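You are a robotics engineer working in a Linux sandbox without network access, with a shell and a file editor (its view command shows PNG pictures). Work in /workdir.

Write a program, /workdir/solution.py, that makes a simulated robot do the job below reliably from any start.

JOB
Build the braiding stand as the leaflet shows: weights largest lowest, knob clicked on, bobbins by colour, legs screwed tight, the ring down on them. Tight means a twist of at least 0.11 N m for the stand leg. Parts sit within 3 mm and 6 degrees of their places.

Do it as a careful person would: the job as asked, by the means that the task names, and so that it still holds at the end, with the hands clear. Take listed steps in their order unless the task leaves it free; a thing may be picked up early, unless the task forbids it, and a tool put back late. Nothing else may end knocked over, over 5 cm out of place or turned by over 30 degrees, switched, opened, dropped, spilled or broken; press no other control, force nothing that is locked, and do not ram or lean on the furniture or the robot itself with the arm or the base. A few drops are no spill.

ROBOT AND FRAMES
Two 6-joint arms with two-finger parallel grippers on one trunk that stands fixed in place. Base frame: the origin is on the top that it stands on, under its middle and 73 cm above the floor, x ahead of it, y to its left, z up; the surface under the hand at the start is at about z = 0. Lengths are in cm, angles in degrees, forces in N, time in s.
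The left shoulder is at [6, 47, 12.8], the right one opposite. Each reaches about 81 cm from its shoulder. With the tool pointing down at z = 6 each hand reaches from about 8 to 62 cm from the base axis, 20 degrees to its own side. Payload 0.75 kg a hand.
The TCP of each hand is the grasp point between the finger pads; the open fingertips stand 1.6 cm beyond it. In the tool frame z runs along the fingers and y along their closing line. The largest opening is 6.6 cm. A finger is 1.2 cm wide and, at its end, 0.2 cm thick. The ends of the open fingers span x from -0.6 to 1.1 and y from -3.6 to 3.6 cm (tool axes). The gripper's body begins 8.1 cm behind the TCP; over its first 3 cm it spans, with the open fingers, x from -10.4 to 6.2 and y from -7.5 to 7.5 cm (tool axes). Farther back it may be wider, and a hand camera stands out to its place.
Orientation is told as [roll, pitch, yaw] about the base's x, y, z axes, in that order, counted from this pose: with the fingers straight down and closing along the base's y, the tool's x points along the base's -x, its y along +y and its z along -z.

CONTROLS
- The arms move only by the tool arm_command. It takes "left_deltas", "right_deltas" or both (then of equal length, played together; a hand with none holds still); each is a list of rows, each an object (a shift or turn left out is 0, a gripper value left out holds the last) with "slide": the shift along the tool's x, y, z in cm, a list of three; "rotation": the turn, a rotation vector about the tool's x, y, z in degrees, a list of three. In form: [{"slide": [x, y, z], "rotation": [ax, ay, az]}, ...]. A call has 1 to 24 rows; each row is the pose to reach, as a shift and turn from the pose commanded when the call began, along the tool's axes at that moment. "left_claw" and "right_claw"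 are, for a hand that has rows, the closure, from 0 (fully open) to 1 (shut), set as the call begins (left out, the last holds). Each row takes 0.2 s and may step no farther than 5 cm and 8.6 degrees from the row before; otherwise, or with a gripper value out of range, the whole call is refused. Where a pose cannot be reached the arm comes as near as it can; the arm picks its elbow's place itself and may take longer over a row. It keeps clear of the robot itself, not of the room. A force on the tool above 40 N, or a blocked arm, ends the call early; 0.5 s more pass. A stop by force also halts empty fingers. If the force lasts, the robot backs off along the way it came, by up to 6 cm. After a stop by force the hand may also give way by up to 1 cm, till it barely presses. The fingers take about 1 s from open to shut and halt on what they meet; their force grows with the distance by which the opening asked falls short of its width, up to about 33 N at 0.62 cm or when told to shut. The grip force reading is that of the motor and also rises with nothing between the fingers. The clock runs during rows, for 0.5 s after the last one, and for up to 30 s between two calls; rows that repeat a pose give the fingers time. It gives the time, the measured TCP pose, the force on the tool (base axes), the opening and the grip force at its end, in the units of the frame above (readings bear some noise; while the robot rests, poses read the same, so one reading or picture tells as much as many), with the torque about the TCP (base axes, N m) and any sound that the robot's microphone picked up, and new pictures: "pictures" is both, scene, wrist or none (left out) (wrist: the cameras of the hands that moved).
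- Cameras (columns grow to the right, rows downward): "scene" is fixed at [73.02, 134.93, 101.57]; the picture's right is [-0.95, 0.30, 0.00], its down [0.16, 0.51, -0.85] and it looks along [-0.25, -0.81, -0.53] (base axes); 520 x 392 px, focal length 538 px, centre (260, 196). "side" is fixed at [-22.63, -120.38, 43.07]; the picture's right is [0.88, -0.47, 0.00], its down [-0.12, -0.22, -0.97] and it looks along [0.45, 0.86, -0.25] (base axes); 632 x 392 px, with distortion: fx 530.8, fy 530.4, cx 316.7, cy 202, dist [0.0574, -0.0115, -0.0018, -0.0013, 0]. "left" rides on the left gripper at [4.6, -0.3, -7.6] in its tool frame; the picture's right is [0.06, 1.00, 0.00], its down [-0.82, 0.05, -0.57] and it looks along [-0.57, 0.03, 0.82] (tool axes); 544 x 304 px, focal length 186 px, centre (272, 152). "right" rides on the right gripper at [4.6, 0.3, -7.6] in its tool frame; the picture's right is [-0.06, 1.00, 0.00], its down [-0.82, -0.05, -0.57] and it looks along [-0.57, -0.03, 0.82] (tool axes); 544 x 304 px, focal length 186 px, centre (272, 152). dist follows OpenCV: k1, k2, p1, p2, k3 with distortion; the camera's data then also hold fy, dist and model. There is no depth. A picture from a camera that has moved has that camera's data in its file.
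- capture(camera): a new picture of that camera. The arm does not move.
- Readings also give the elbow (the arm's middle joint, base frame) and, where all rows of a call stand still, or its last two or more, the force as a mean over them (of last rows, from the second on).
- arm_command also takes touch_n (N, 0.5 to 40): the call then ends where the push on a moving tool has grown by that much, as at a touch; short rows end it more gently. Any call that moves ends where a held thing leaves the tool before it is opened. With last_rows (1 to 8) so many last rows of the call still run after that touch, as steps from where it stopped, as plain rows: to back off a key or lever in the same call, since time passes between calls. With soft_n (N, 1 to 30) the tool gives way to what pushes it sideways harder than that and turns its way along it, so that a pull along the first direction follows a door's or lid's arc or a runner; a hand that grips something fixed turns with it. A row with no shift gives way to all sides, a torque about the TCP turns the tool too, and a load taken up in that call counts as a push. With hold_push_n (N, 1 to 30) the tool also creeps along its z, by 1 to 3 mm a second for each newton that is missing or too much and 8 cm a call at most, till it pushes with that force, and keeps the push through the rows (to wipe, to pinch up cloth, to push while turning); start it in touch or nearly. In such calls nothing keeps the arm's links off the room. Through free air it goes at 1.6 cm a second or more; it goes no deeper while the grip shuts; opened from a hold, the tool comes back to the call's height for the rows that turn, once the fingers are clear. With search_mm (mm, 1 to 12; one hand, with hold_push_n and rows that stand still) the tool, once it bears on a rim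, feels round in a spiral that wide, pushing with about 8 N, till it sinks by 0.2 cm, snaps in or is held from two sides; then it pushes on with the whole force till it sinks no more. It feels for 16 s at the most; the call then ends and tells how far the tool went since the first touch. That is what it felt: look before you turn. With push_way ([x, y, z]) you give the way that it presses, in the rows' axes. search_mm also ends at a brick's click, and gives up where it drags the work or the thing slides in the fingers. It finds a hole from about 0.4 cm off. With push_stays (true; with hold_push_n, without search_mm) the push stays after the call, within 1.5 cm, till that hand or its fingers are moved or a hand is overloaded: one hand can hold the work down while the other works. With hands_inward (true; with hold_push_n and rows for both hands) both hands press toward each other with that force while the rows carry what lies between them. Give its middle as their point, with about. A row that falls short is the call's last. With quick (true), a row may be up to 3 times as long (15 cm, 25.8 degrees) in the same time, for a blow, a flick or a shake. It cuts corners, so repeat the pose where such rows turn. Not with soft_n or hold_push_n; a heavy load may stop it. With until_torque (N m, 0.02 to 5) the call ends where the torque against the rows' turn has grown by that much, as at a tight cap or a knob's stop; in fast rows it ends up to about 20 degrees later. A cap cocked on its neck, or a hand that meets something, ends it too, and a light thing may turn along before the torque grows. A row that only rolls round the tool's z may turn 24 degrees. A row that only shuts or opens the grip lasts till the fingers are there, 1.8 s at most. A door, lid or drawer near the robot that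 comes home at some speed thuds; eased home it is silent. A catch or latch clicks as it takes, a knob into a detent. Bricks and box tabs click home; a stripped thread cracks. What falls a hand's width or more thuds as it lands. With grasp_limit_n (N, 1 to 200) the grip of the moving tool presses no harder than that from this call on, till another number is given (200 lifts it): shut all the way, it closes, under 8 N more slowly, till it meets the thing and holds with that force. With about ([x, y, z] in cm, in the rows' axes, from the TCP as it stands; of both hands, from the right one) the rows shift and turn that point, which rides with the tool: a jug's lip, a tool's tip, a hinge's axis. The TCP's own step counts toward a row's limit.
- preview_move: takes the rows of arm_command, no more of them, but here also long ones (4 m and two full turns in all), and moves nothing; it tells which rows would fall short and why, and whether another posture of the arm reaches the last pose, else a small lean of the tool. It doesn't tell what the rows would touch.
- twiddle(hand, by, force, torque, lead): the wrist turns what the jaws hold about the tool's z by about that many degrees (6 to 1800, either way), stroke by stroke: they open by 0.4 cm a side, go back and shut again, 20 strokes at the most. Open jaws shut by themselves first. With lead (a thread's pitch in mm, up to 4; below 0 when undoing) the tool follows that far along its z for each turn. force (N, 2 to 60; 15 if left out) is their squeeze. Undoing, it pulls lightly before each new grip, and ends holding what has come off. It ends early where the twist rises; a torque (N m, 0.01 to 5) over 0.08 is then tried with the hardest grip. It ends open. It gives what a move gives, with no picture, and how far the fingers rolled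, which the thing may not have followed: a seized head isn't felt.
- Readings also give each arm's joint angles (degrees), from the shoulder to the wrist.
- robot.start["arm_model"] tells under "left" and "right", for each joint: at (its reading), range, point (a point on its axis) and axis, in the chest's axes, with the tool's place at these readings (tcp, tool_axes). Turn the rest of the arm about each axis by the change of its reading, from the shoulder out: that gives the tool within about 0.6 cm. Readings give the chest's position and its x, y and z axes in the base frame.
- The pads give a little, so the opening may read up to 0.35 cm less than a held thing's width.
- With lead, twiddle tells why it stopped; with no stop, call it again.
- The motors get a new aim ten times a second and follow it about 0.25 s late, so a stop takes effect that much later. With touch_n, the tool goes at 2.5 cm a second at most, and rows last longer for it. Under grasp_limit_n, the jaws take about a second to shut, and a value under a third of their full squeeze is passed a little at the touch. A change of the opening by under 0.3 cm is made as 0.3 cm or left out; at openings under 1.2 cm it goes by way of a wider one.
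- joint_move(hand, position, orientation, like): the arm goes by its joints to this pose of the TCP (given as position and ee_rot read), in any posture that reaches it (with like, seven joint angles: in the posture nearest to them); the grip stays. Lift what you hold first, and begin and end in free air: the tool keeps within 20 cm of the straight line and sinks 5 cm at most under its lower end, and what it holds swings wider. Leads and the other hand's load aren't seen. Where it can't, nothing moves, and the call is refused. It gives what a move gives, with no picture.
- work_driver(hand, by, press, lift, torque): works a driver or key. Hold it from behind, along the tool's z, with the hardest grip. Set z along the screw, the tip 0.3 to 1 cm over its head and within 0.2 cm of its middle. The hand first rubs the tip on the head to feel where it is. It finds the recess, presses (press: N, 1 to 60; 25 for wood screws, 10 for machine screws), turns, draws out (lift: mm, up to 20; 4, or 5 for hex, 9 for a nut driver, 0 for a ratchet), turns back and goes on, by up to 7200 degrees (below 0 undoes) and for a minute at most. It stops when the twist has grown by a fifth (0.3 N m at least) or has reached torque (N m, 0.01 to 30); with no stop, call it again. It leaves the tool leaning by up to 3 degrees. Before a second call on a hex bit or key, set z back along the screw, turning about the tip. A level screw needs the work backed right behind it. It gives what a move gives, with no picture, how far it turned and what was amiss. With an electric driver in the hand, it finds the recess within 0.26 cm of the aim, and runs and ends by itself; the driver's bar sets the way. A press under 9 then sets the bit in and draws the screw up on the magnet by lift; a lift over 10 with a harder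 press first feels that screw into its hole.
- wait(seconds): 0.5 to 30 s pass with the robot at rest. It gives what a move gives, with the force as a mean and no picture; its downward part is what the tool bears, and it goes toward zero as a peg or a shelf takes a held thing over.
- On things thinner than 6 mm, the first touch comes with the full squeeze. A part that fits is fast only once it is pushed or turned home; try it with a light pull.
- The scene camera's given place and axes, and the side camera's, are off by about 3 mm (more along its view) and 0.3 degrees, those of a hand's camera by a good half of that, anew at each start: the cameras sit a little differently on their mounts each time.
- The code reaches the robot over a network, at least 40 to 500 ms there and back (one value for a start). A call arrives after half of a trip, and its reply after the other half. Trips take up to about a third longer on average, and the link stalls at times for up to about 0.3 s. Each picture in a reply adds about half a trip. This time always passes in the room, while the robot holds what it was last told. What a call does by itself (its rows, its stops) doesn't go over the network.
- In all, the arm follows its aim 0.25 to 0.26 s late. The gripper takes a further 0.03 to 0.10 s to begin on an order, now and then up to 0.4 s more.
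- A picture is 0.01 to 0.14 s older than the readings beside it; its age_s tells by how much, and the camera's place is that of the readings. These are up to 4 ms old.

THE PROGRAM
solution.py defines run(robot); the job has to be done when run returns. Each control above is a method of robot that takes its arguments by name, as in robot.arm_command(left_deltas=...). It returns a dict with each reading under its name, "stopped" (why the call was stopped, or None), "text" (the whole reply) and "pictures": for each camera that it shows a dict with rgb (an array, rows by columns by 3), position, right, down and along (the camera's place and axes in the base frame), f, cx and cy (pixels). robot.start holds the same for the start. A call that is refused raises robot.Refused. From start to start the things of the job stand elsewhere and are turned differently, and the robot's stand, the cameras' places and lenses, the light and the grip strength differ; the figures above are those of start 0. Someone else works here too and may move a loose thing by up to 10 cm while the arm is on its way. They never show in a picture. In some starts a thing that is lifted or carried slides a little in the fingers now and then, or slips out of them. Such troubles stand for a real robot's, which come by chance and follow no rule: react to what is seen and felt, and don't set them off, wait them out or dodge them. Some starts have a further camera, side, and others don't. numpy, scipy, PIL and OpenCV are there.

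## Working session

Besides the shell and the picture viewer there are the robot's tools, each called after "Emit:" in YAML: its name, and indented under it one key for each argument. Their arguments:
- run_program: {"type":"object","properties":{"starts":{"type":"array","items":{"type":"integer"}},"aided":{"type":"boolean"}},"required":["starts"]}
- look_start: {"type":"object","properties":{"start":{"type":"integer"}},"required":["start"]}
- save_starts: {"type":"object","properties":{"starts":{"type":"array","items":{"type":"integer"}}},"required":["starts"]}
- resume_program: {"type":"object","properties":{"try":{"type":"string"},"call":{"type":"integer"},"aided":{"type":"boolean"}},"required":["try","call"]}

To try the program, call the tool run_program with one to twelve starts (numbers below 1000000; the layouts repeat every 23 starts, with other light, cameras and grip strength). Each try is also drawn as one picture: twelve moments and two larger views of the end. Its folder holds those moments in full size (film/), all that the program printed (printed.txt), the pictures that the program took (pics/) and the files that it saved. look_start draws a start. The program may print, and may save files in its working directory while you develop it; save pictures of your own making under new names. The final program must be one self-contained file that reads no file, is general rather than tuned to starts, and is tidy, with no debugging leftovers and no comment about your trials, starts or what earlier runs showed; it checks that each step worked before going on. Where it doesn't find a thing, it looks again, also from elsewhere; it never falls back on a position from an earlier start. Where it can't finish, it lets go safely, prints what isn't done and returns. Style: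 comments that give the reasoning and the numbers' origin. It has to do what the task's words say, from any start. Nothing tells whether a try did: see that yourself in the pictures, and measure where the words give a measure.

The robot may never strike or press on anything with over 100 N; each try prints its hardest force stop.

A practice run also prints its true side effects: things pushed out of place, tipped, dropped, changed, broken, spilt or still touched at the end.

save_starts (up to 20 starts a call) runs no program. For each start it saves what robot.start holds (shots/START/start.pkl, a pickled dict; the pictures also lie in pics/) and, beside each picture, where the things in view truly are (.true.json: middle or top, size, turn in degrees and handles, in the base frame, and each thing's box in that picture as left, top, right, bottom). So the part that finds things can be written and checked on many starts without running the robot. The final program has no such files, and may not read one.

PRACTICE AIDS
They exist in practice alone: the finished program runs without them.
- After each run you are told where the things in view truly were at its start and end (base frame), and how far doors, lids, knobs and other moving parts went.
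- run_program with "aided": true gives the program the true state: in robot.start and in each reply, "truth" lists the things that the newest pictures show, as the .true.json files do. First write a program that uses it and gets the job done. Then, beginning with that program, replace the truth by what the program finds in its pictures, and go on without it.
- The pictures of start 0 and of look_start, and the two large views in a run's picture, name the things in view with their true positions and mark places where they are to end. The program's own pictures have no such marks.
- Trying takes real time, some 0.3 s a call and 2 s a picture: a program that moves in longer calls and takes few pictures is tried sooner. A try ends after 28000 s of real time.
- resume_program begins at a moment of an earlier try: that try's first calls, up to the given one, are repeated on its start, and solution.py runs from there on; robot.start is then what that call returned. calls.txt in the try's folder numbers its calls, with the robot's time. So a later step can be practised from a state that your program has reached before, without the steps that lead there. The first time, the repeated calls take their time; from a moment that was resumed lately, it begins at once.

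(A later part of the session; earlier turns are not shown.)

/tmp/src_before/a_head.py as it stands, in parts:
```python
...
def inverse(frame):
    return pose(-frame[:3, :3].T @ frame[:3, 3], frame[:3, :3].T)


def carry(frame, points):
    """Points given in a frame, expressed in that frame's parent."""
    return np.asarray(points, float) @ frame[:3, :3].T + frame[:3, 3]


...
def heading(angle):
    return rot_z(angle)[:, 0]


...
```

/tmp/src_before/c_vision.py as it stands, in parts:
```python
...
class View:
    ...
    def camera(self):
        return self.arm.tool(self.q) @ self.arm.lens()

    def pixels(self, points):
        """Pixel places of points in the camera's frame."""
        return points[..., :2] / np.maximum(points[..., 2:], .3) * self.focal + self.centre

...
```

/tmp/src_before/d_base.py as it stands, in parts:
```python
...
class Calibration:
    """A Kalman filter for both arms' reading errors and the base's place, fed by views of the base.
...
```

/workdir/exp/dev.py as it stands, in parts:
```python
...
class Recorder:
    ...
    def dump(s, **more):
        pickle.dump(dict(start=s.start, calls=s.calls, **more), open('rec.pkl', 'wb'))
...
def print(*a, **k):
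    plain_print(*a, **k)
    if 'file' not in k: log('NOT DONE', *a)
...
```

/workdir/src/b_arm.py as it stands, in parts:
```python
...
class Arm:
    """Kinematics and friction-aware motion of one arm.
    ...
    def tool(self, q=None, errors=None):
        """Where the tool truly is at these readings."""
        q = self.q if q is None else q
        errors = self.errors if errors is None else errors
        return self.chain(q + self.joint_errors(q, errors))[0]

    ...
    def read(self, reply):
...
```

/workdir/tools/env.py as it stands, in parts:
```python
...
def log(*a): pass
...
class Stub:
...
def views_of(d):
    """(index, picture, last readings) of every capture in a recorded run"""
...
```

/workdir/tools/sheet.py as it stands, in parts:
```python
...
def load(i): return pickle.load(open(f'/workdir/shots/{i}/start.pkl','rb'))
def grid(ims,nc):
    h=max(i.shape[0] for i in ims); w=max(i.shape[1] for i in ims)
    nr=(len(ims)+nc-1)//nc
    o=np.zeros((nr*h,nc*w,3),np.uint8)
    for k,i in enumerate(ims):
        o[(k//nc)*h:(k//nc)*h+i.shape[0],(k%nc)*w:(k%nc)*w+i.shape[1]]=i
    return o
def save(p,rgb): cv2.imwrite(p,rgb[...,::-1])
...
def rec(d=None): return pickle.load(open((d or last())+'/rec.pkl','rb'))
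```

View /workdir/view/a.png

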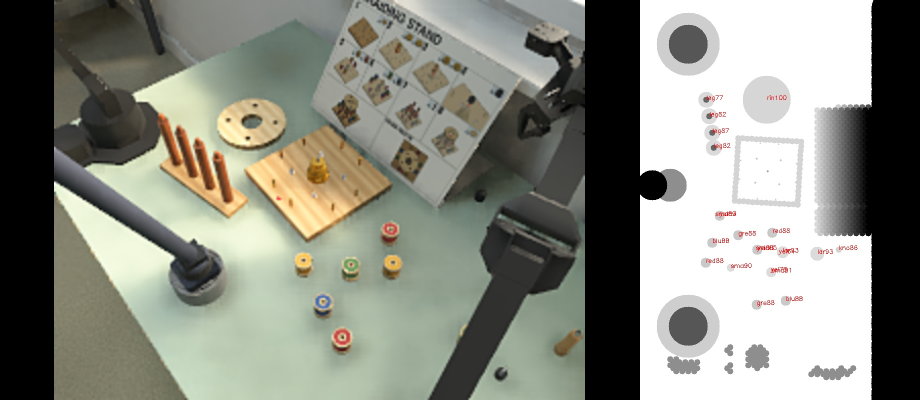

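```bash
cd /workdir; cat > /tmp/a.py <<'E'
exec(open('/workdir/tools/env.py').read())
ims=[]
for d in ('025_start50','025_start66'):
    r,arms,vs=views_of('runs/'+d); C=Calibration([arms['left'],arms['right']]); C.state[:]=r['states'][min(r['states'])]['state']
    V=[v for v in vs if v.arm.side=='right' and v.i<70]
    print([(v.i,v.camera[:3,3].round(0).tolist()) for v in V])
    for v in (V[7],V[-6],V[-4]):
        o=v.rgb.copy()
        for x,z,c in ((69,0,(255,0,0)),(64,20,(0,255,0)),(64,25,(0,0,255))):
            P=carry(inverse(v.camera),[(x,y,z) for y in range(-80,60,3)]); p=v.pixels(P[P[:,2]>2])
            for q in p: cv2.circle(o,tuple(int(t) for t in q.clip(-999,999)),1,c,-1)
        ims.append(o)
save('view/a.png',tile(ims,3))
E
python3 /tmp/a.py
```

```text
[(28, [26.0, -11.0, 40.0]), (30, [28.0, -7.0, 29.0]), (32, [29.0, -3.0, 23.0]), (34, [33.0, -4.0, 21.0]), (37, [26.0, 0.0, 22.0]), (39, [25.0, -10.0, 16.0]), (41, [33.0, -7.0, 33.0]), (43, [33.0, -12.0, 35.0]), (45, [33.0, -21.0, 35.0]), (47, [33.0, -32.0, 35.0]), (49, [33.0, -42.0, 35.0]), (51, [33.0, -52.0, 34.0]), (53, [47.0, -26.0, 33.0]), (55, [43.0, -26.0, 35.0]), (57, [32.0, -26.0, 35.0]), (59, [22.0, -26.0, 35.0]), (61, [12.0, -26.0, 34.0]), (63, [2.0, -26.0, 34.0]), (65, [49.0, -29.0, 13.0])]
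[(28, [26.0, -14.0, 41.0]), (30, [27.0, -12.0, 30.0]), (32, [29.0, -9.0, 23.0]), (34, [33.0, -10.0, 21.0]), (37, [26.0, -5.0, 21.0]), (39, [25.0, -15.0, 16.0]), (41, [33.0, -7.0, 33.0]), (43, [33.0, -12.0, 34.0]), (45, [33.0, -22.0, 35.0]), (47, [33.0, -32.0, 35.0]), (49, [33.0, -42.0, 35.0]), (51, [33.0, -51.0, 34.0]), (53, [47.0, -26.0, 33.0]), (55, [43.0, -26.0, 34.0]), (57, [32.0, -26.0, 35.0]), (59, [22.0, -26.0, 35.0]), (61, [12.0, -26.0, 35.0]), (63, [2.0, -26.0, 35.0]), (65, [41.0, -24.0, 13.0])]
```

View /workdir/view/a.png

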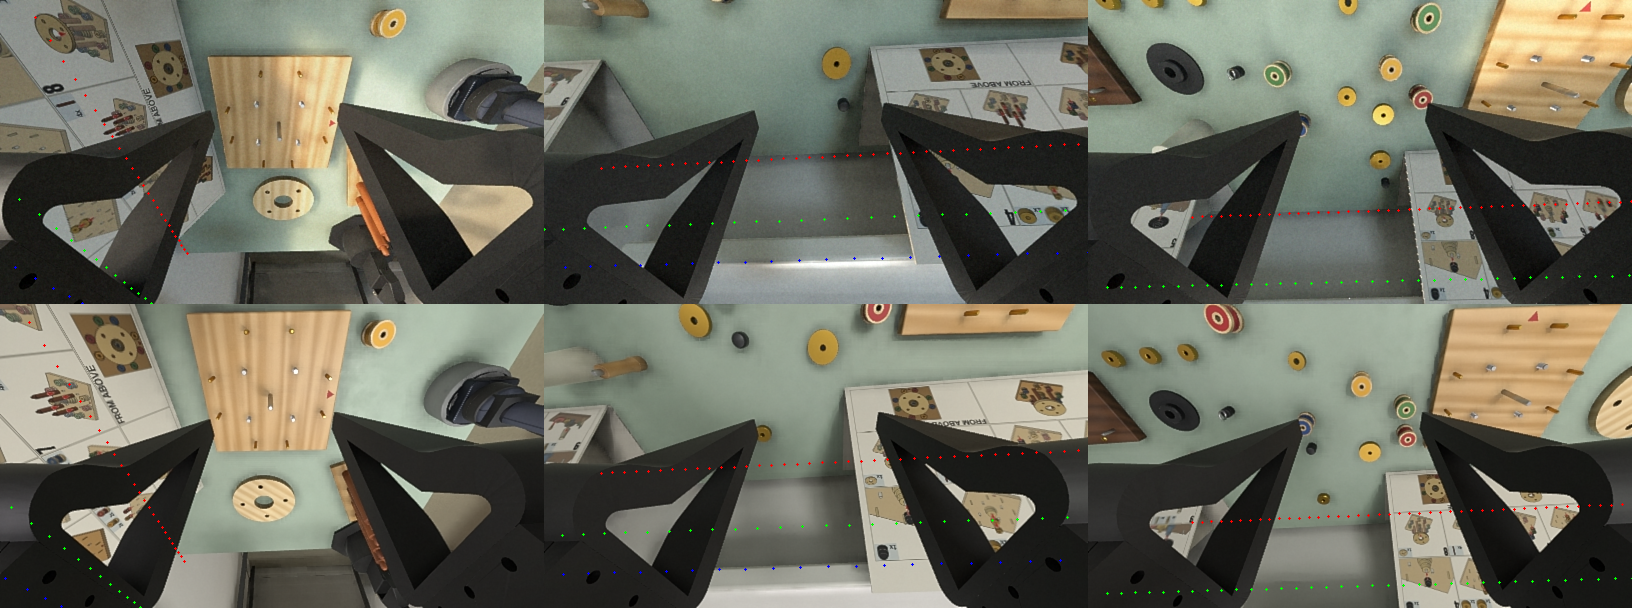

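```bash
cd /workdir; for s in 53 54 55 58 59; do echo "== $s"; grep -n -m1 -B9 -A7 "left the" runs/025_start$s/log.txt | grep -v -E "poise|sink" | cut -c1-170 | sed 's/^[0-9]*[-:]//' ; done; grep -c "held thing left" runs/025_*/log.txt
```

```text
== 53
 120   close yellow bobbin 0.36 132 [ 43.72 -19.94  -0.21]
 120   close smallest weight 0.36 53 [ 43.84 -19.42  -0.04]
 128  grip 3.33 [-0.03  0.    0.1   0.09 -0.15  0.28]
 129   route 0.2 2
 130 ** stopped: stopped in row 10 (right hand): the held thing left the tool; the commanded pose is now the measured one heard: None
 130 FAILURE the right arm was stopped: stopped in row 10 (right hand): the held thing left the tool; the commanded pose is now the measured one
 133   route 0.0 1
 136 board [27.5 -1.   0. ] 0.86
 136   base 0.95 279 [ 0.1   0.    0.01  0.    0.23 -0.21]
 136  move 2.9 relay 2.9 [ 35.14 -24.9   -0.01]
 136   right lean 0 [ 36.51  14.11 114.42   0.99  51.57 -35.57] [64.52 33.38 72.39  0.99 74.24 -3.65]
 136   route 0.3 1
== 54
 124   close smallest weight 0.32 48 [ 38.49 -30.94  -0.01]
 124   close knob 0.11 7 [ 37.34 -31.66  -0.01]
 132  grip 3.24 [-0.14  0.   -0.29  0.64 -0.77  0.07]
 133   route 0.2 2
 134 ** stopped: stopped in row 10 (right hand): the held thing left the tool; the commanded pose is now the measured one heard: None
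 134 FAILURE the right arm was stopped: stopped in row 10 (right hand): the held thing left the tool; the commanded pose is now the measured one
 137   route 0.0 1
 140 board [25.  -1.5 84. ] 0.84
 140   base 0.94 275 [ 0.03  0.04  0.03 -0.01  0.03  0.01]
 140  move 2.8 relay 2.8 [ 24.67 -18.54   0.02]
 140   right lean 0 [ 58.5   11.   118.82  -3.71  48.74   0.24] [68.97 31.68 75.11 -3.71 71.62  2.48]
 140   route 0.3 1
== 55
 226   left lean 8 [-79.69  48.42  51.35  -3.33  72.01   8.1 ] [-49.94  30.17  80.22  -3.39  61.42   8.03]
 226   route 0.5 2
 228   route 0.0 1
 231   close yellow bobbin 0.75 253 [ 15.21 -11.17  -0.09]
 238  grip 3.23 [ 0.07  0.    0.44 -0.5  -0.16  0.05]
 239 ** stopped: stopped in row 5 (left hand): the held thing left the tool; the commanded pose is now the measured one heard: None
 239 FAILURE the left arm was stopped: stopped in row 5 (left hand): the held thing left the tool; the commanded pose is now the measured one
 242   route 0.0 1
 245 board [29.5  4.   0. ] 0.78
 245   base 0.93 265 [ 0.06 -0.05  0.01  0.05 -0.01 -0.02]
 245  move 3.6 relay 3.6 [ 26.34 -28.47  -0.02]
 245   right lean 22 [ 51.48 -10.26 147.42 -28.15  28.33  58.32] [58.84 46.81 53.11  0.63 58.39 -2.95]
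 245   route 0.2 2
== 58
  66   close largest weight 0.16 40 [  6.79 -17.6    0.02]
  66   close yellow bobbin 0.13 49 [  6.94 -18.56   0.01]
  75  grip 4.73 [-0.09  0.   -0.23  0.25 -1.03 -0.08]
  76 ** stopped: stopped in row 5 (right hand): the held thing left the tool; the commanded pose is now the measured one heard: None
  76 FAILURE the right arm was stopped: stopped in row 5 (right hand): the held thing left the tool; the commanded pose is now the measured one
  79   route 0.0 1
  82 board [32.5  0.   0. ] 0.89
  82   base 0.94 284 [ 0.07 -0.07 -0.07  0.    0.05 -0.02]
  82   route 0.0 1
  84   route 0.0 1
  86   route 0.0 1
== 59
  66   close largest weight 0.97 250 [ 40.47 -29.26  -0.07]
  66   close yellow bobbin 0.50 248 [ 39.33 -31.23   0.31]
  66   close large weight 0.41 89 [ 40.69 -29.09   0.05]
  66   close largest weight 0.33 49 [ 47.11 -24.56  -0.03]
  73  grip 4.58 [ 0.11  0.    0.05  0.53 -0.41  0.23]
  74 ** stopped: stopped in row 5 (right hand): the held thing left the tool; the commanded pose is now the measured one heard: None
  74 FAILURE the right arm was stopped: stopped in row 5 (right hand): the held thing left the tool; the commanded pose is now the measured one
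  77   route 0.0 1
  80 board [35.   8.5  0. ] 0.91
  80   base 0.93 293 [-0.09 -0.09 -0.01  0.04 -0.04  0.04]
  80   route 0.0 1
  82   route 0.0 1
  84   route 0.0 1
runs/025_start47/log.txt:0
runs/025_start48/log.txt:0
runs/025_start50/log.txt:0
runs/025_start52/log.txt:0
runs/025_start53/log.txt:3
runs/025_start54/log.txt:2
runs/025_start55/log.txt:2
runs/025_start57/log.txt:0
runs/025_start58/log.txt:2
runs/025_start59/log.txt:2
runs/025_start61/log.txt:0
runs/025_start66/log.txt:0
```

```bash
cd /workdir; cat > tools/t29.py <<'E'
exec(open('/workdir/tools/env.py').read())
# slip-outs: where and when
for d in sorted(sum([glob.glob('runs/%s*'%a) for a in sys.argv[1:]],[])):
    if 'held thing left' not in open(d+'/log.txt').read(): continue
    r=rec(d); arms={k:Arm(Stub(r['start']),k) for k in ('left','right')}; C=Calibration([arms['left'],arms['right']]); g=None; n=0
    for i,(nm,kw,rp) in enumerate(r['calls']):
        if i+1 in r['states']: C.state[:]=r['states'][i+1]['state']
        if 'left_position' not in rp: continue
        for a in arms.values(): a.read(rp)
        for s in arms:
            if kw.get(s+'_claw')==1: g=(i,rp['time'],arms[s].tool()[:3,3],arms[s].width,rp[s+'_gripper_force']); n+=1
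        if 'left the tool' in (rp.get('stopped') or ''):
            s='left' if 'left_deltas' in kw else 'right'; a=arms[s]
            print(d[-7:],'grip#%d'%n,'call',i,'(grip %d)'%g[0],'dt %.1f'%(rp['time']-g[1]),'rows',len(kw[s+'_deltas']),rp['stopped'][11:17],'from',g[2],'to',a.tool()[:3,3],'w',g[3],a.width,'F',g[4],rp.get('heard'))
E
python3 tools/t29.py 025; grep -h "  load" runs/025_start5[3-9]/log.txt | awk '{gsub(/[\[\]]/," "); if ($5*$5+$7*$7>.16 || $9*$9>25) print}' | cut -c1-100 | head -40
```

```text
start53 grip#3 call 129 (grip 127) dt 5.0 rows 13 row 10 from [ 43.98 -19.28   2.11] to [30.42 -3.56 12.5 ] w 3.33 0.0 F 26.0 None
start54 grip#3 call 133 (grip 131) dt 5.1 rows 17 row 10 from [ 38.69 -30.76   1.66] to [ 34.18 -12.83  10.2 ] w 3.24 0.0 F 33.0 None
start55 grip#6 call 238 (grip 237) dt 2.5 rows 5 row 5  from [ 15.22 -11.19   3.37] to [ 15.18 -11.     6.99] w 3.23 0.0 F 22.9 None
start58 grip#1 call 75 (grip 74) dt 2.0 rows 5 row 5  from [  7.42 -17.25   1.58] to [  7.33 -17.14   5.65] w 4.73 0.0 F 32.6 None
start59 grip#1 call 73 (grip 72) dt 2.4 rows 5 row 5  from [ 40.15 -29.49   1.96] to [ 40.18 -29.56   6.2 ] w 4.58 0.0 F 32.8 None
 311   load 0.85 253   -0.65   0.04   0.25  -0.38 -15.23   0.    2.92
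 323   load 0.74 217  -0.01 -0.03 -0.42  0.19  0.46 -0.    2.81
 578   load 0.93 185  -0.41  0.15  0.03 -0.84 -3.03 -0.    2.05
 493   load 0.36 79  -0.01 -0.02  0.92 -0.08  5.13 -0.    2.06
 495   load 0.36 84  -0.02 -0.03  1.05 -0.43  6.2   0.    2.06
 508   load 0.41 82  -0.19 -0.54  0.76  2.41  2.15 -0.    2.07
 544   load 0.60 119  -0.09  0.24  0.84 -0.3  -5.63 -0.    2.06
 546   load 0.66 144   0.05 -0.05 -0.75  0.93  4.31 -0.    2.06
 951   load 0.51 81  -0.4   0.54  0.26 -2.4  -3.57  0.    2.09
1022   load 0.65 222   0.61  0.06 -0.15  0.35  0.68 -3.38  5.48
1022   load 0.70 242   0.66  0.06 -0.12  0.15 -0.11 -3.77  5.48
```

```bash
cd /workdir; awk '/INSTALL small weight/{f=1} f' runs/025_start53/log.txt | grep -v -E "poise|sink|route|close.* 0\.[0-5]" | cut -c1-250 | sed -n '8,30p'; echo; awk '/INSTALL largest/{f=1} /INSTALL large /{f=0} f' runs/025_start58/log.txt | grep -v -E "poise|sink|route|close.* 0\.[0-5]|world|lean" | cut -c1-150 | sed -n '1,30p'
```

```text
 136   base 0.95 279 [ 0.1   0.    0.01  0.    0.23 -0.21]
 136  move 2.9 relay 2.9 [ 35.14 -24.9   -0.01]
 136   right lean 0 [ 36.51  14.11 114.42   0.99  51.57 -35.57] [64.52 33.38 72.39  0.99 74.24 -3.65]
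 144 world [('leg', [15.5, 18.0, 1.4], 0.82), ('leg', [18.0, 23.0, 1.4], 0.82), ('leg', [23.5, 32.5, 1.4], 0.75), ('leg', [21.0, 27.5, 1.4], 0.72), ('ring', [39.9, 26.5, 0.3], 1.0), ('green bobbin', [17.7, -30.3, -0.1], 0.85), ('smallest weight', [24
 144  move 2.9 relay 2.9 [ 35.08 -24.45  -0.02]
 144   right lean 0 [ 37.12  14.46 113.91   0.99  51.73 -34.96] [64.52 33.38 72.39  0.99 74.24 -3.65]
 152 world [('leg', [15.5, 18.0, 1.4], 0.82), ('leg', [18.0, 23.0, 1.4], 0.82), ('leg', [23.5, 32.5, 1.4], 0.75), ('leg', [21.0, 27.5, 1.4], 0.72), ('ring', [39.9, 26.5, 0.3], 1.0), ('green bobbin', [17.7, -30.3, -0.1], 0.85), ('smallest weight', [24
 152  move 2.9 relay 2.9 [ 35.08 -24.5   -0.02]
 152   right lean 0 [ 37.06  14.42 113.97   0.99  51.71 -35.02] [64.52 33.38 72.39  0.99 74.24 -3.65]
 154   close small weight 0.66 117 [ 35.28 -24.11   0.61]
 160 world [('leg', [15.5, 18.0, 1.4], 0.82), ('leg', [18.0, 23.0, 1.4], 0.82), ('leg', [23.5, 32.5, 1.4], 0.75), ('leg', [21.0, 27.5, 1.4], 0.72), ('ring', [39.9, 26.5, 0.3], 1.0), ('green bobbin', [17.7, -30.3, -0.1], 0.85), ('smallest weight', [24
 160  move 2.9 relay 2.9 [ 35.07 -24.47  -0.01]
 160   right lean 0 [ 37.11  14.42 113.95   0.99  51.74 -34.97] [64.52 33.38 72.39  0.99 74.24 -3.65]
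 168 world [('leg', [15.5, 18.0, 1.4], 0.82), ('leg', [18.0, 23.0, 1.4], 0.82), ('leg', [23.5, 32.5, 1.4], 0.75), ('leg', [21.0, 27.5, 1.4], 0.72), ('ring', [39.9, 26.5, 0.3], 1.0), ('green bobbin', [17.7, -30.3, -0.1], 0.85), ('smallest weight', [24
 168  move 2.9 relay 2.9 [ 35.06 -24.49  -0.05]
 168   right lean 0 [ 37.09  14.44 114.01   0.99  51.66 -34.99] [64.52 33.38 72.39  0.99 74.24 -3.65]
 176 world [('leg', [15.5, 18.0, 1.4], 0.82), ('leg', [18.0, 23.0, 1.4], 0.82), ('leg', [23.5, 32.5, 1.4], 0.75), ('leg', [21.0, 27.5, 1.4], 0.72), ('ring', [39.9, 26.5, 0.3], 1.0), ('green bobbin', [17.7, -30.3, -0.1], 0.85), ('smallest weight', [24
 176  move 2.9 relay 2.9 [ 34.98 -24.54  -0.04]
 176   right lean 0 [ 37.1   14.28 114.22   0.99  51.6  -34.98] [64.52 33.38 72.39  0.99 74.24 -3.65]
 184 world [('leg', [15.5, 18.0, 1.4], 0.82), ('leg', [18.0, 23.0, 1.4], 0.82), ('leg', [23.5, 32.5, 1.4], 0.75), ('leg', [21.0, 27.5, 1.4], 0.72), ('ring', [39.9, 26.5, 0.3], 1.0), ('green bobbin', [17.7, -30.3, -0.1], 0.85), ('smallest weight', [24
 184  move 2.9 relay 2.9 [ 35.05 -24.92   0.04]
 184   right lean 0 [ 36.57  13.92 114.59   0.99  51.6  -35.5 ] [64.52 33.38 72.39  0.99 74.24 -3.65]
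 192 world [('leg', [15.5, 18.0, 1.4], 0.82), ('leg', [18.0, 23.0, 1.4], 0.82), ('leg', [23.5, 32.5, 1.4], 0.75), ('leg', [21.0, 27.5, 1.4], 0.72), ('ring', [39.9, 26.5, 0.3], 1.0), ('green bobbin', [17.7, -30.3, -0.1], 0.85), ('smallest weight', [24

  64 INSTALL largest weight [0.  0.  2.2]
  64  move 0.1 relay 0.1 [  7.32 -17.     0.04]
  66   close largest weight 0.92 230 [  7.48 -17.19  -0.1 ]
  75  grip 4.73 [-0.09  0.   -0.23  0.25 -1.03 -0.08]
  76 ** stopped: stopped in row 5 (right hand): the held thing left the tool; the commanded pose is now the measured one heard: None
  76 FAILURE the right arm was stopped: stopped in row 5 (right hand): the held thing left the tool; the commanded pose is now the measured one
  82 board [32.5  0.   0. ] 0.89
  82   base 0.94 284 [ 0.07 -0.07 -0.07  0.    0.05 -0.02]
  88  move 0.1 relay 0.1 [  7.16 -17.31  -0.01]
  96  move 0.1 relay 0.1 [  7.15 -17.3    0.01]
 104  move 0.1 relay 0.1 [  7.16 -17.3   -0.05]
 112  move 0.1 relay 0.1 [  7.18 -17.3   -0.  ]
 120  move 0.1 relay 0.1 [  7.15 -17.3    0.03]
 128  move 0.1 relay 0.1 [  7.16 -17.3   -0.02]
 136  move 0.1 relay 0.1 [  7.15 -17.31  -0.02]
 138   close largest weight 0.94 222 [  7.2  -17.28  -0.08]
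 144  grip 4.67 [ 0.02  0.    0.05  0.23 -0.59 -0.26]
 147   load 0.92 203 [-0.14  0.03  0.1  -0.42  0.98 -0.  ] 4.61
 147   base 0.87 289 [-0.1   0.09 -0.02  0.04 -0.05  0.02]
 149   load 0.93 205 [ 0.01  0.01 -0.06  0.12  0.51 -0.  ] 4.61
 149   base 0.85 301 [-0.01 -0.01  0.    0.05 -0.02  0.02]
 156  peck [-0. -0.] True [-0.02 -0.06 -0.91]
 160   load 0.81 179 [-0.01  0.    0.   -0.32 -2.36  0.  ] 4.61
 160   base 0.77 398 [-0.04 -0.01 -0.    0.18 -0.04  0.01]
 160  seat [-0.08  0.02  0.05] 
```

```bash
cd /workdir; f(){ awk -v a=$2 -v b=$3 '$1>=a && $1<=b' runs/025_start$1/log.txt | grep -E "grip|load|peck|seat|FAIL|lean" | cut -c1-120 | head -$4; echo; }; f 48 211 367 9;  f 48 335 367 7;  f 52 475 600 40 | grep -v peck | awk 'NR<7||NR>12'; f 59 330 470 8; python3 - <<'E'
import sys; sys.path[:0]=['/workdir/tools']
from sheet import *
import glob
def pick(s,n): return cv2.imread(min(glob.glob('/workdir/runs/025_start%d/s*_load.jpg'%s),key=lambda f:abs(int(f.split('/')[-1][1:5])-n)))[:480,300:790,::-1]
save('/workdir/view/a.png',grid([pick(48,224),pick(48,350),pick(59,345),pick(52,490),pick(57,840),pick(58,600)],3))
E
```

```text
 212   right lean 15 [ 68.36  -0.28 134.16  -4.5   32.17  10.86] [51.97 48.64 48.52 -1.78 68.34  4.59]
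 221  grip 2.90 [ 0.04  0.    0.09  0.01  0.12 -0.25]
 224   load 0.69 194 [-0.21  0.03  0.08  0.04 -1.64  0.  ] 2.9
 224   load 0.69 195 [-0.21  0.03  0.09  0.03 -1.68 -0.  ] 2.9
 226   load 0.68 191 [-0.01 -0.   -0.02  0.   -0.03  0.  ] 2.9
 226   load 0.68 191 [-0.01 -0.   -0.02  0.01 -0.03  0.  ] 2.9
 233  peck [-0. -0.] False [-0.02 -0.01  0.06]
 235   load 0.66 186 [-0.02 -0.   -0.    0.13 -0.1   0.  ] 2.9
 235   load 0.66 187 [-0.02 -0.   -0.    0.13 -0.11  0.  ] 2.9

 336  peck [0.12 0.24] False [0.19 0.17 0.05]
 337 FAILURE the yellow bobbin does not go onto its peg
 342   load 0.67 182 [-0.    0.01 -0.01 -0.12 -0.05 -0.  ] 2.81
 342   load 0.67 182 [-0.    0.01 -0.01 -0.13 -0.04 -0.  ] 2.81
 344   load 0.66 184 [ 0.   -0.    0.05  0.06 -0.02 -0.  ] 2.81
 344   load 0.66 182 [ 0.   -0.    0.05  0.09 -0.02 -0.  ] 2.81
 357  peck [-0. -0.] True [ 0.15 -0.16 -1.  ]

 477  grip 2.05 [ 0.02  0.   -0.07  0.7   1.52 -0.84]
 481   load 0.82 196 [-0.29 -0.15  0.05  0.2  -1.33  0.  ] 2.05
 483   load 0.81 192 [-0.02 -0.    0.02  0.03 -0.08 -0.  ] 2.05
 490   load 0.85 202 [ 0.1   0.01 -0.04 -0.13  0.28 -0.  ] 2.05
 497   load 0.86 201 [-0.14  0.06  0.06 -0.3  -0.42 -0.  ] 2.05
 506   load 0.84 198 [ 0.04  0.03 -0.02 -0.18  0.29 -0.  ] 2.05
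 572  seat [ 0.47  0.22 -0.05] 
 572 FAILURE the leg does not reach its seat
 577   load 0.84 195 [ 0.18 -0.08 -0.09  0.28 -0.21 -0.  ] 2.05
 579   load 0.80 187 [ 0.02 -0.02  0.01  0.09  0.04 -0.  ] 2.05
 587   load 0.78 185 [ 0.09 -0.   -0.03  0.02  0.63 -0.  ] 2.05
 596   load 0.81 187 [-0.31  0.12  0.11 -0.49 -2.32  0.  ] 2.05
 596  seat [0.   0.01 0.1 ] 

 334  grip 3.04 [-0.01  0.    0.04  0.02  0.17 -0.18]
 337   load 0.77 232 [-0.06  0.02  0.11  0.11 -0.3   0.  ] 3.04
 339   load 0.75 227 [-0.    0.02  0.03 -0.12  0.02  0.  ] 3.04
 344  peck [-0. -0.] False [-0.11  0.06 -0.02]
 346   load 0.71 213 [ 0.   -0.01 -0.02  0.08  0.09  0.  ] 3.04
 346   load 0.70 212 [-0.    0.01 -0.02 -0.11 -0.05  0.  ] 3.04
 352  peck [ 0.04 -0.  ] False [-0.07  0.03  0.01]
 354   load 0.73 218 [-0.   -0.01 -0.01  0.13 -0.08 -0.  ] 3.04
```

View /workdir/view/a.png

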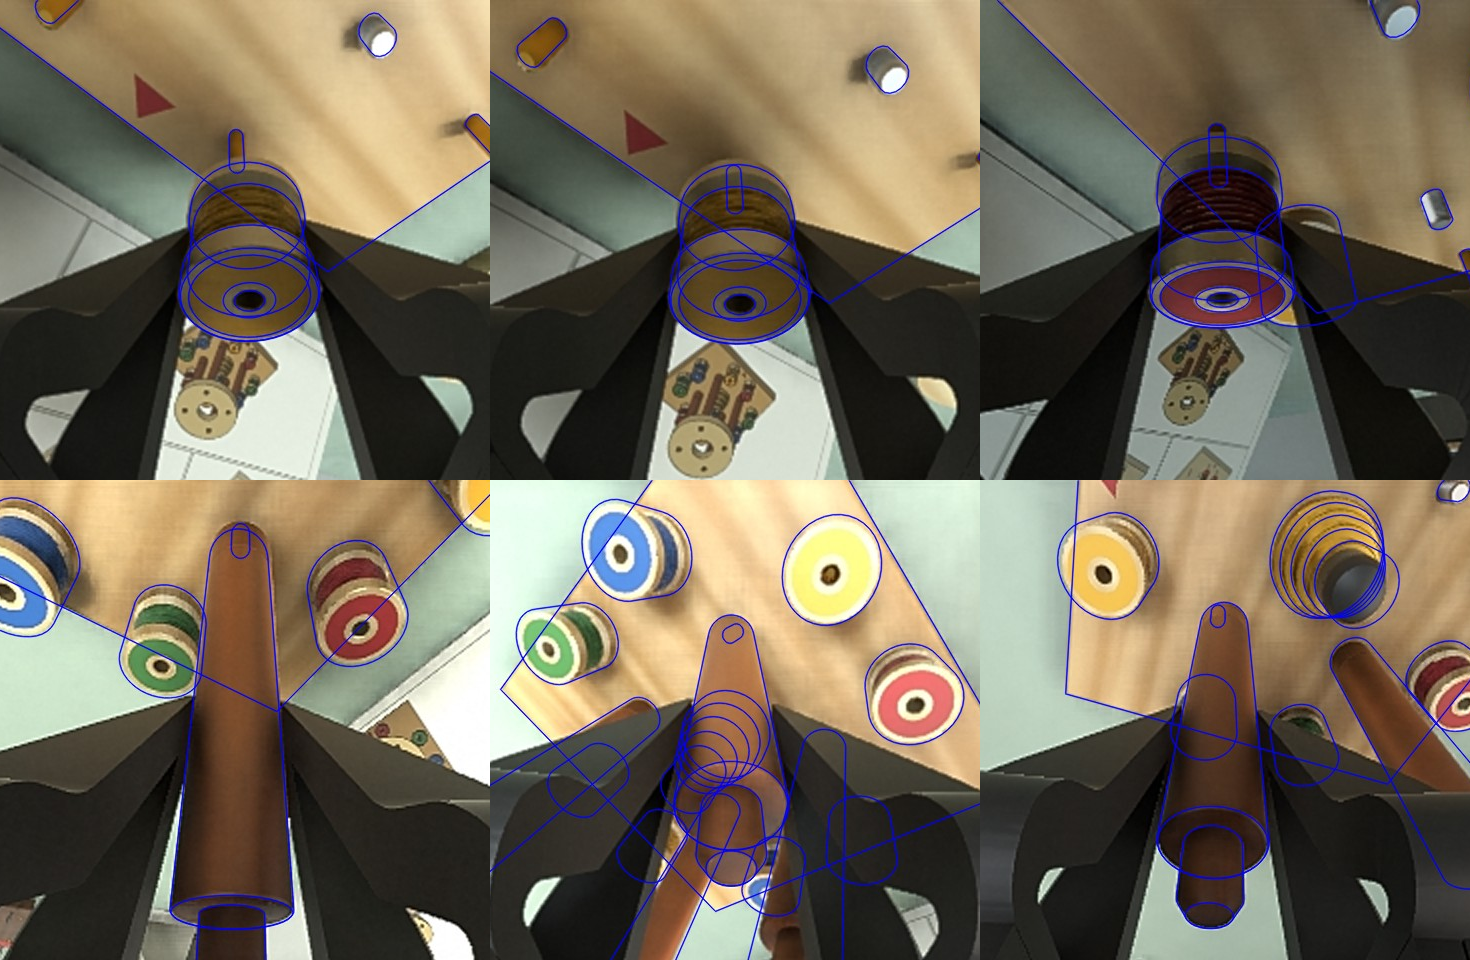

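```bash
cd /workdir; cat > tools/pk.py <<'E'
import sys,glob,re,numpy as np
# pecks: landed offsets (base frame) for steps with many misses; and the seat reading
for d in sorted(sum([glob.glob('/workdir/runs/%s*'%a) for a in sys.argv[2:]],[])):
    cur=[]; L=open(d+'/log.txt').read().split('\n')
    for l in L+['0 INSTALL end']:
        w=l.split()
        if len(w)<2: continue
        if w[1] in('INSTALL','TIGHTEN'):
            if sum('x' in c for c in cur)>=int(sys.argv[1]): print(d[-7:],head,' '.join(cur))
            cur=[]; head=w[0]+' '+w[2]
        elif w[1] in('left','right'): head+=' '+w[1][0]+w[3]
        elif w[1]=='peck':
            v=[float(x) for x in l.split('[')[-1].strip(']').split()]; cur.append('%s(%.0f,%.0f,%.0f)'%('x' if 'False' in l else 'IN',*np.array(v)*100))
        elif w[1]=='seat': v=[float(x) for x in l.split('[')[-1].split(']')[0].split()]; cur.append('seat(%.0f,%.0f,%.0f)'%tuple(np.array(v)*100))
E
python3 tools/pk.py 2 025
```

```text
start48 212 yellow r15 x(-2,-1,6) x(14,4,4) x(4,-2,1) x(9,-6,0) x(-3,11,5) x(2,-13,4) x(-5,-18,-47) x(-12,5,5) x(0,20,3) x(-14,-9,3) x(21,-16,-27) x(-21,9,4) x(33,15,4) x(19,17,5) IN(15,-16,-100) seat(17,-15,16)
start52 463 leg l20 x(-9,-5,0) x(3,11,0) x(6,-2,-2) x(20,-10,1) x(-1,17,28) x(2,-10,1) x(-8,19,0) x(-23,1,1) IN(7,-1,-76) seat(47,22,-5) x(4,13,2) IN(-11,-17,-86) seat(0,1,10)
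start57 738 leg l0 x(30,4,-0) x(20,10,-1) x(24,16,-3) x(15,14,-3) x(24,12,-9) x(10,14,-10) x(-9,-5,-46) x(16,1,-11) x(9,3,-13) x(24,4,-55) x(7,17,-11) x(34,12,-4) x(21,-1,-8) x(15,3,-10) IN(-15,11,-74) seat(-3,1,4)
start58 614 leg l8 x(1,27,1) x(9,33,1) x(16,31,-2) x(34,35,-1) x(13,24,-2) x(0,19,-2) x(2,12,-3) x(11,12,0) x(-6,16,-3) x(-9,2,0) IN(-25,-6,-71) seat(10,-0,24)
start59 207 knob r22 x(-14,7,-32) x(-7,12,-28) IN(-13,7,-101)
start59 323 red r28 x(-11,6,-2) x(-7,3,1) x(-8,-7,7) x(-11,-4,-2) x(1,-0,9) x(10,6,8) x(-2,-12,7) x(-5,3,1) x(2,-10,9) x(7,-3,10) x(3,23,8) x(16,-6,9) x(23,19,10) IN(-14,7,-90) seat(-12,6,-3)
start61 350 green r15 IN(215,-92,-154) seat(182,-65,79) IN(261,-120,-120) x(470,-3,857) x(482,-6,593)
```

```bash
cd /workdir; cat > tools/t30.py <<'E'
exec(open('/workdir/tools/env.py').read())
# foot trajectory in the base frame, call by call: dir from to
d='runs/'+sys.argv[1]; lo,hi=int(sys.argv[2]),int(sys.argv[3])
r=rec(d); arms={k:Arm(Stub(r['start']),k) for k in ('left','right')}; C=Calibration([arms['left'],arms['right']]); held=None
L=open(d+'/log.txt').read().split('\n'); seat=[np.array([float(x) for x in l.split('[')[1].strip(']').split()]) for l in L if 'INSTALL' in l and int(l.split()[0])<=lo][-1]
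tags={}
for l in L:
    w=l.split()
    if len(w)>1 and w[1] in('poise','peck'): tags[int(w[0])]=tags.get(int(w[0]),'')+' '+(' '.join(w[1:4]) if w[1]=='poise' else 'PECK '+l.split('[')[1].split(']')[0])
for i,(nm,kw,rp) in enumerate(r['calls'][:hi]):
    if i+1 in r['states']: C.state[:]=r['states'][i+1]['state']; held=r['states'][i+1]['held']
    if 'left_position' in rp:
        side='left' if 'left_deltas' in kw else 'right'; q0=arms[side].q.copy()
        for a in arms.values(): a.read(rp)
        if i+1>=lo:
            a=arms[side]; F=inverse(C.base)@a.tool()@held
            print(i+1,len(kw.get(side+'_deltas',[])),(100*(F[:3,3]-[*seat[:2],0])).round(0),'tilt',np.degrees(F[:2,2]).round(1),'dq',a.q-q0,'F',a.force.round(0),tags.get(i+1,''))
E
python3 tools/t30.py 025_start58 630 655; echo; python3 tools/t30.py 025_start59 338 354
```

```text
631 9 [ 22.  12. 456.] tilt [-0.2  0.1] dq [ 0.07 -0.07 -0.7  -0.07  0.45 -0.22] F [ 1. -1.  0.]  poise 0.11 0.96
632 9 [ 35.   5. 487.] tilt [-0.4  0.4] dq [ 0.1   0.39 -1.3  -0.42  0.83  0.33] F [-4.  8. -3.]  poise 0.19 1.27
633 6 [  8.   5. 347.] tilt [1.  0.8] dq [ 0.03  1.26  0.3   0.14 -0.14 -0.02] F [-0.  0.  2.]  poise 0.11 -0.13
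634 6 [ 18.  11. 344.] tilt [0.9 0.7] dq [-0.01  0.18 -0.28  0.04 -0.04  0.1 ] F [ 3. -8. -1.]  poise 0.24 -0.16
635 3 [ 24.  15. 430.] tilt [0.  0.4] dq [-0.01 -1.25  0.71  0.05 -0.37 -0.05] F [  6. -17.   3.]  poise 0.18 0.70
636 9 [ 33.  18. 442.] tilt [-0.3  0.5] dq [ 0.11 -0.03 -0.17 -0.22 -0.03 -0.05] F [  4. -10.   3.]  poise 0.26 0.82
637 9 [ 22.  21. 445.] tilt [-0.   0.5] dq [ 0.04  0.05 -0.14  0.07  0.29  0.02] F [ 1. -2. -2.]  poise 0.19 0.85
638 9 [ 16.  17. 501.] tilt [-0.1  0.7] dq [ 0.09  0.11 -1.3  -0.2   1.2  -0.02] F [-6. 13. -5.]  poise 0.10 1.41
639 6 [ -9.  10. 369.] tilt [0.9 1.1] dq [ 0.01  0.5   1.58  0.03 -1.01  0.02] F [-3.  4. -1.]  poise 0.14 0.09
640 7 [ -3.   8. 407.] tilt [0.7 1. ] dq [-0.03  0.06 -0.84 -0.02  0.62 -0.02] F [-2.  0. -4.]  poise 0.11 0.47
641 8 [ -0.  24. 363.] tilt [0.7 0.9] dq [ 0.1  -0.1   1.03  0.09 -1.03  0.01] F [-3.  8.  2.] 
642 2 [ -3.  25. 362.] tilt [0.9 1. ] dq [ 0.    0.49 -0.92  0.02  0.7  -0.  ] F [-6. 12.  3.] 
643 2 [  1.  27. 361.] tilt [0.9 1. ] dq [ 0.    0.2  -0.36  0.    0.15  0.  ] F [-4.  8.  6.]  PECK -0. -0.
644 8 [ -4.  24. 396.] tilt [1. 1.] dq [-0.01  0.03 -0.73  0.    0.73  0.04] F [-2.  5. -4.] 
646 9 [  9.  12. 413.] tilt [0.9 1.8] dq [ 0.04  0.03 -0.3  -0.19 -0.22  0.16] F [-5. 12. -5.]  poise 0.09 0.53
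647 9 [-11.   9. 376.] tilt [1.2 2.1] dq [ 0.13 -0.08  0.86 -0.13 -0.34  0.01] F [-3.  7. -5.]  poise 0.16 0.16
648 5 [  9.  18. 441.] tilt [0.5 1.9] dq [ 0.02 -0.45 -0.38 -0.04  0.06  0.  ] F [ 2. -3. -2.]  poise 0.13 0.81
649 9 [ -0.  -8. 420.] tilt [0.7 2.4] dq [ 0.03 -0.05  0.48 -0.42 -0.05 -0.15] F [-4.  7. -3.]  poise 0.15 0.60
650 9 [  6.  12. 431.] tilt [0.4 2.3] dq [ 0.18 -0.03 -0.14 -0.02 -0.13  0.14] F [-2.  5. -2.]  poise 0.09 0.71
651 5 [ -7.  26. 366.] tilt [0.9 2.2] dq [ 0.05  0.33  0.61  0.25 -0.5   0.04] F [ 0. -1.  2.] 
652 2 [  1.  28. 363.] tilt [0.9 2.3] dq [-0.01  0.38 -0.62 -0.    0.27 -0.01] F [-5. 11.  1.] 
653 2 [  9.  33. 361.] tilt [0.8 2.2] dq [ 0.01  0.11 -0.17 -0.   -0.06  0.01] F [ 2. -5. 11.]  PECK -0. -0.
654 9 [ -2.  24. 379.] tilt [0.9 2.3] dq [-0.04 -0.19  0.02 -0.    0.3  -0.02] F [  7. -16.   1.] 

338 1 [-10.  14. 526.] tilt [ 0.2 -0.3] dq [ 0.02  0.29  1.3  -0.08 -2.1   0.1 ] F [1. 2. 3.] 
340 9 [-15.  27. 525.] tilt [ 0.5 -0.4] dq [-0.03 -0.01  0.09 -0.09 -0.37  0.01] F [ 0.  2. -0.]  poise 0.23 0.85
341 9 [ -1.   8. 510.] tilt [ 0. -0.] dq [ 0.01  0.03  0.03  0.17  0.57 -0.23] F [ 3.  4. -0.]  poise 0.07 0.70
342 5 [ -1.  -3. 449.] tilt [-0.3  0.6] dq [-0.01  0.56 -0.03  0.29  0.02  0.02] F [-6. -7.  4.] 
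343 2 [ -5.  -0. 448.] tilt [-0.2  0.5] dq [ 0.    0.06 -0.07  0.   -0.09 -0.  ] F [-7. -8.  4.] 
344 2 [-11.   6. 438.] tilt [-0.1  0.4] dq [ 0.01  0.13 -0.02 -0.03 -0.26  0.  ] F [-0. -2.  4.]  PECK -0. -0.
345 8 [ -5.   6. 450.] tilt [-0.3  0.5] dq [-0.01  0.05 -0.38 -0.1   0.57  0.09] F [ 3.  4. -4.] 
347 3 [ -6.   9. 523.] tilt [0.3 0.2] dq [-0.02 -0.8   0.32  0.03 -0.19 -0.01] F [ 7. 10. -2.]  poise 0.04 0.83
348 9 [  9.   4. 524.] tilt [-0.   0.3] dq [ 0.03 -0.08  0.01 -0.29  0.41  0.35] F [3. 4. 0.]  poise 0.13 0.84
349 9 [-12.   8. 534.] tilt [0.5 0.1] dq [-0.02 -0.03  0.04  0.4  -0.55 -0.52] F [ 1. -0. -2.]  poise 0.07 0.94
350 6 [  3.  -6. 451.] tilt [-0.2  0.6] dq [0.01 0.62 0.16 0.   0.14 0.03] F [-4. -6.  1.] 
351 2 [ -7.  -1. 449.] tilt [-0.1  0.9] dq [-0.07  0.39 -0.7   0.28  0.38 -0.02] F [1. 0. 4.] 
352 2 [ -7.   3. 441.] tilt [-0.1  0.7] dq [ 0.   -0.01  0.19 -0.09 -0.3  -0.02] F [-1. -1.  4.]  PECK  0.04 -0.  
353 8 [ -6.   7. 462.] tilt [0.1 0.6] dq [-0.03 -0.18  0.   -0.    0.02 -0.01] F [ 9. 11. -0.] 
```

```bash
cd /workdir; cat > tools/t31.py <<'E'
exec(open('/workdir/tools/env.py').read())
import pickle,os
# every peck: kind, posture, calls used, first-contact offset, entered
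rows=[]
for d in sorted(sum([glob.glob('runs/%s*'%a) for a in sys.argv[1:]],[])):
    r=rec(d); arms={k:Arm(Stub(r['start']),k) for k in ('left','right')}; C=Calibration([arms['left'],arms['right']]); held=None
    L=open(d+'/log.txt').read().split('\n'); ev={}
    for l in L:
        w=l.split()
        if len(w)>1 and w[0].isdigit() and w[1] in('INSTALL','peck','poise','seat'): ev.setdefault(int(w[0]),[]).append(l)
    tr=[]; n=0
    for i,(nm,kw,rp) in enumerate(r['calls']):
        if i+1 in r['states']: C.state[:]=r['states'][i+1]['state']; held=r['states'][i+1]['held']; tr=[]
        if 'left_position' in rp:
            side='left' if 'left_deltas' in kw or kw.get('hand')=='left' else 'right'
            for a in arms.values(): a.read(rp)
            a=arms[side]
            if held is not None: tr.append((inverse(C.base)@a.tool()@held)[:3,3])
        for l in ev.get(i+1,[]):
            w=l.split()
            if w[1]=='INSTALL': kind=w[2]; seat=np.array([float(x) for x in l.split('[')[1].strip(']').split()]); n=0; step=i
            if w[1]=='poise': k=len(tr)
            if w[1]=='peck':
                aside=np.array([float(x) for x in l.split('[')[1].split(']')[0].split()]); n+=1
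                rows.append(dict(d=d[-7:],step=step,kind=kind,n=n,q=a.q.copy(),lean=np.degrees(np.arccos(-a.tool()[2,2])),calls=len(tr),ok='True' in l,aside=aside,path=np.array(tr[k-1:])-[*seat[:2],0],out=(inverse(C.base)[:3,:3]@heading(a.q[0]))[:2]))
pickle.dump(rows,open('/tmp/pecks.pkl','wb'))
E
python3 tools/t31.py 025; cat > /tmp/a.py <<'E'
import pickle,numpy as np
np.set_printoptions(precision=2,suppress=True)
R=[r for r in pickle.load(open('/tmp/pecks.pkl','rb')) if r['d']!='start61']
grp=lambda k:'leg' if k=='leg' else 'ring' if k=='ring' else 'bob' if k in('yellow','red','green','blue') else 'knob' if k=='knob' else 'wt'
for g in ('wt','knob','bob','leg','ring'):
  for lo,hi in ((0,40),(40,48),(48,56),(56,70),(70,170)):
    S=[r for r in R if grp(r['kind'])==g and lo<=r['q'][2]<hi]; F=[r for r in S if r['n']==1]
    if S:
        e=np.array([[(r['path'][1][:2]-r['aside'])@r['out'],np.cross(r['out'],r['path'][1][:2]-r['aside'])] for r in S])
        print(g,lo,hi,'steps',len(F),'first ok',sum(r['ok'] for r in F),'pecks',len(S),'calls %.1f'%np.mean([r['calls'] for r in S]),'landing err mean',e.mean(0),'sd',e.std(0),'lean %.0f'%np.mean([r['lean'] for r in F]))
E
python3 /tmp/a.py 2>&1 | grep -v -i -E "warn|e=np"
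```

```text
wt 40 48 steps 7 first ok 7 pecks 7 calls 6.0 landing err mean [0.01 0.03] sd [0.08 0.04] lean 5
wt 48 56 steps 24 first ok 24 pecks 24 calls 6.8 landing err mean [-0.01  0.01] sd [0.05 0.04] lean 6
wt 56 70 steps 11 first ok 11 pecks 11 calls 6.4 landing err mean [-0.01 -0.  ] sd [0.05 0.06] lean 4
knob 48 56 steps 6 first ok 4 pecks 9 calls 7.0 landing err mean [-0.02  0.  ] sd [0.08 0.04] lean 5
knob 56 70 steps 3 first ok 1 pecks 5 calls 8.4 landing err mean [-0.    0.02] sd [0.06 0.03] lean 6
bob 0 40 steps 8 first ok 7 pecks 10 calls 8.2 landing err mean [0.   0.01] sd [0.05 0.07] lean 14
bob 40 48 steps 11 first ok 10 pecks 24 calls 7.0 landing err mean [0.02 0.02] sd [0.07 0.03] lean 11
bob 48 56 steps 10 first ok 9 pecks 23 calls 6.8 landing err mean [0.02 0.03] sd [0.05 0.06] lean 9
bob 56 70 steps 11 first ok 11 pecks 11 calls 6.9 landing err mean [0.02 0.01] sd [0.06 0.03] lean 4
bob 70 170 steps 25 first ok 25 pecks 25 calls 6.1 landing err mean [0.01 0.01] sd [0.04 0.04] lean 3
leg 0 40 steps 5 first ok 4 pecks 10 calls 9.1 landing err mean [0.06 0.13] sd [0.09 0.11] lean 9
leg 40 48 steps 6 first ok 3 pecks 20 calls 7.8 landing err mean [-0.03  0.07] sd [0.09 0.07] lean 14
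leg 48 56 steps 9 first ok 8 pecks 13 calls 7.9 landing err mean [-0.04  0.01] sd [0.08 0.05] lean 7
leg 56 70 steps 11 first ok 8 pecks 27 calls 10.1 landing err mean [-0.03  0.13] sd [0.06 0.11] lean 5
leg 70 170 steps 1 first ok 1 pecks 1 calls 6.0 landing err mean [-0.08  0.05] sd [0. 0.] lean 4
ring 40 48 steps 1 first ok 1 pecks 1 calls 8.0 landing err mean [-0.16  0.05] sd [0. 0.] lean 7
ring 48 56 steps 5 first ok 4 pecks 6 calls 8.0 landing err mean [-0.06  0.02] sd [0.06 0.06] lean 3
ring 56 70 steps 2 first ok 2 pecks 2 calls 8.5 landing err mean [-0.04  0.  ] sd [0.01 0.03] lean 3
```

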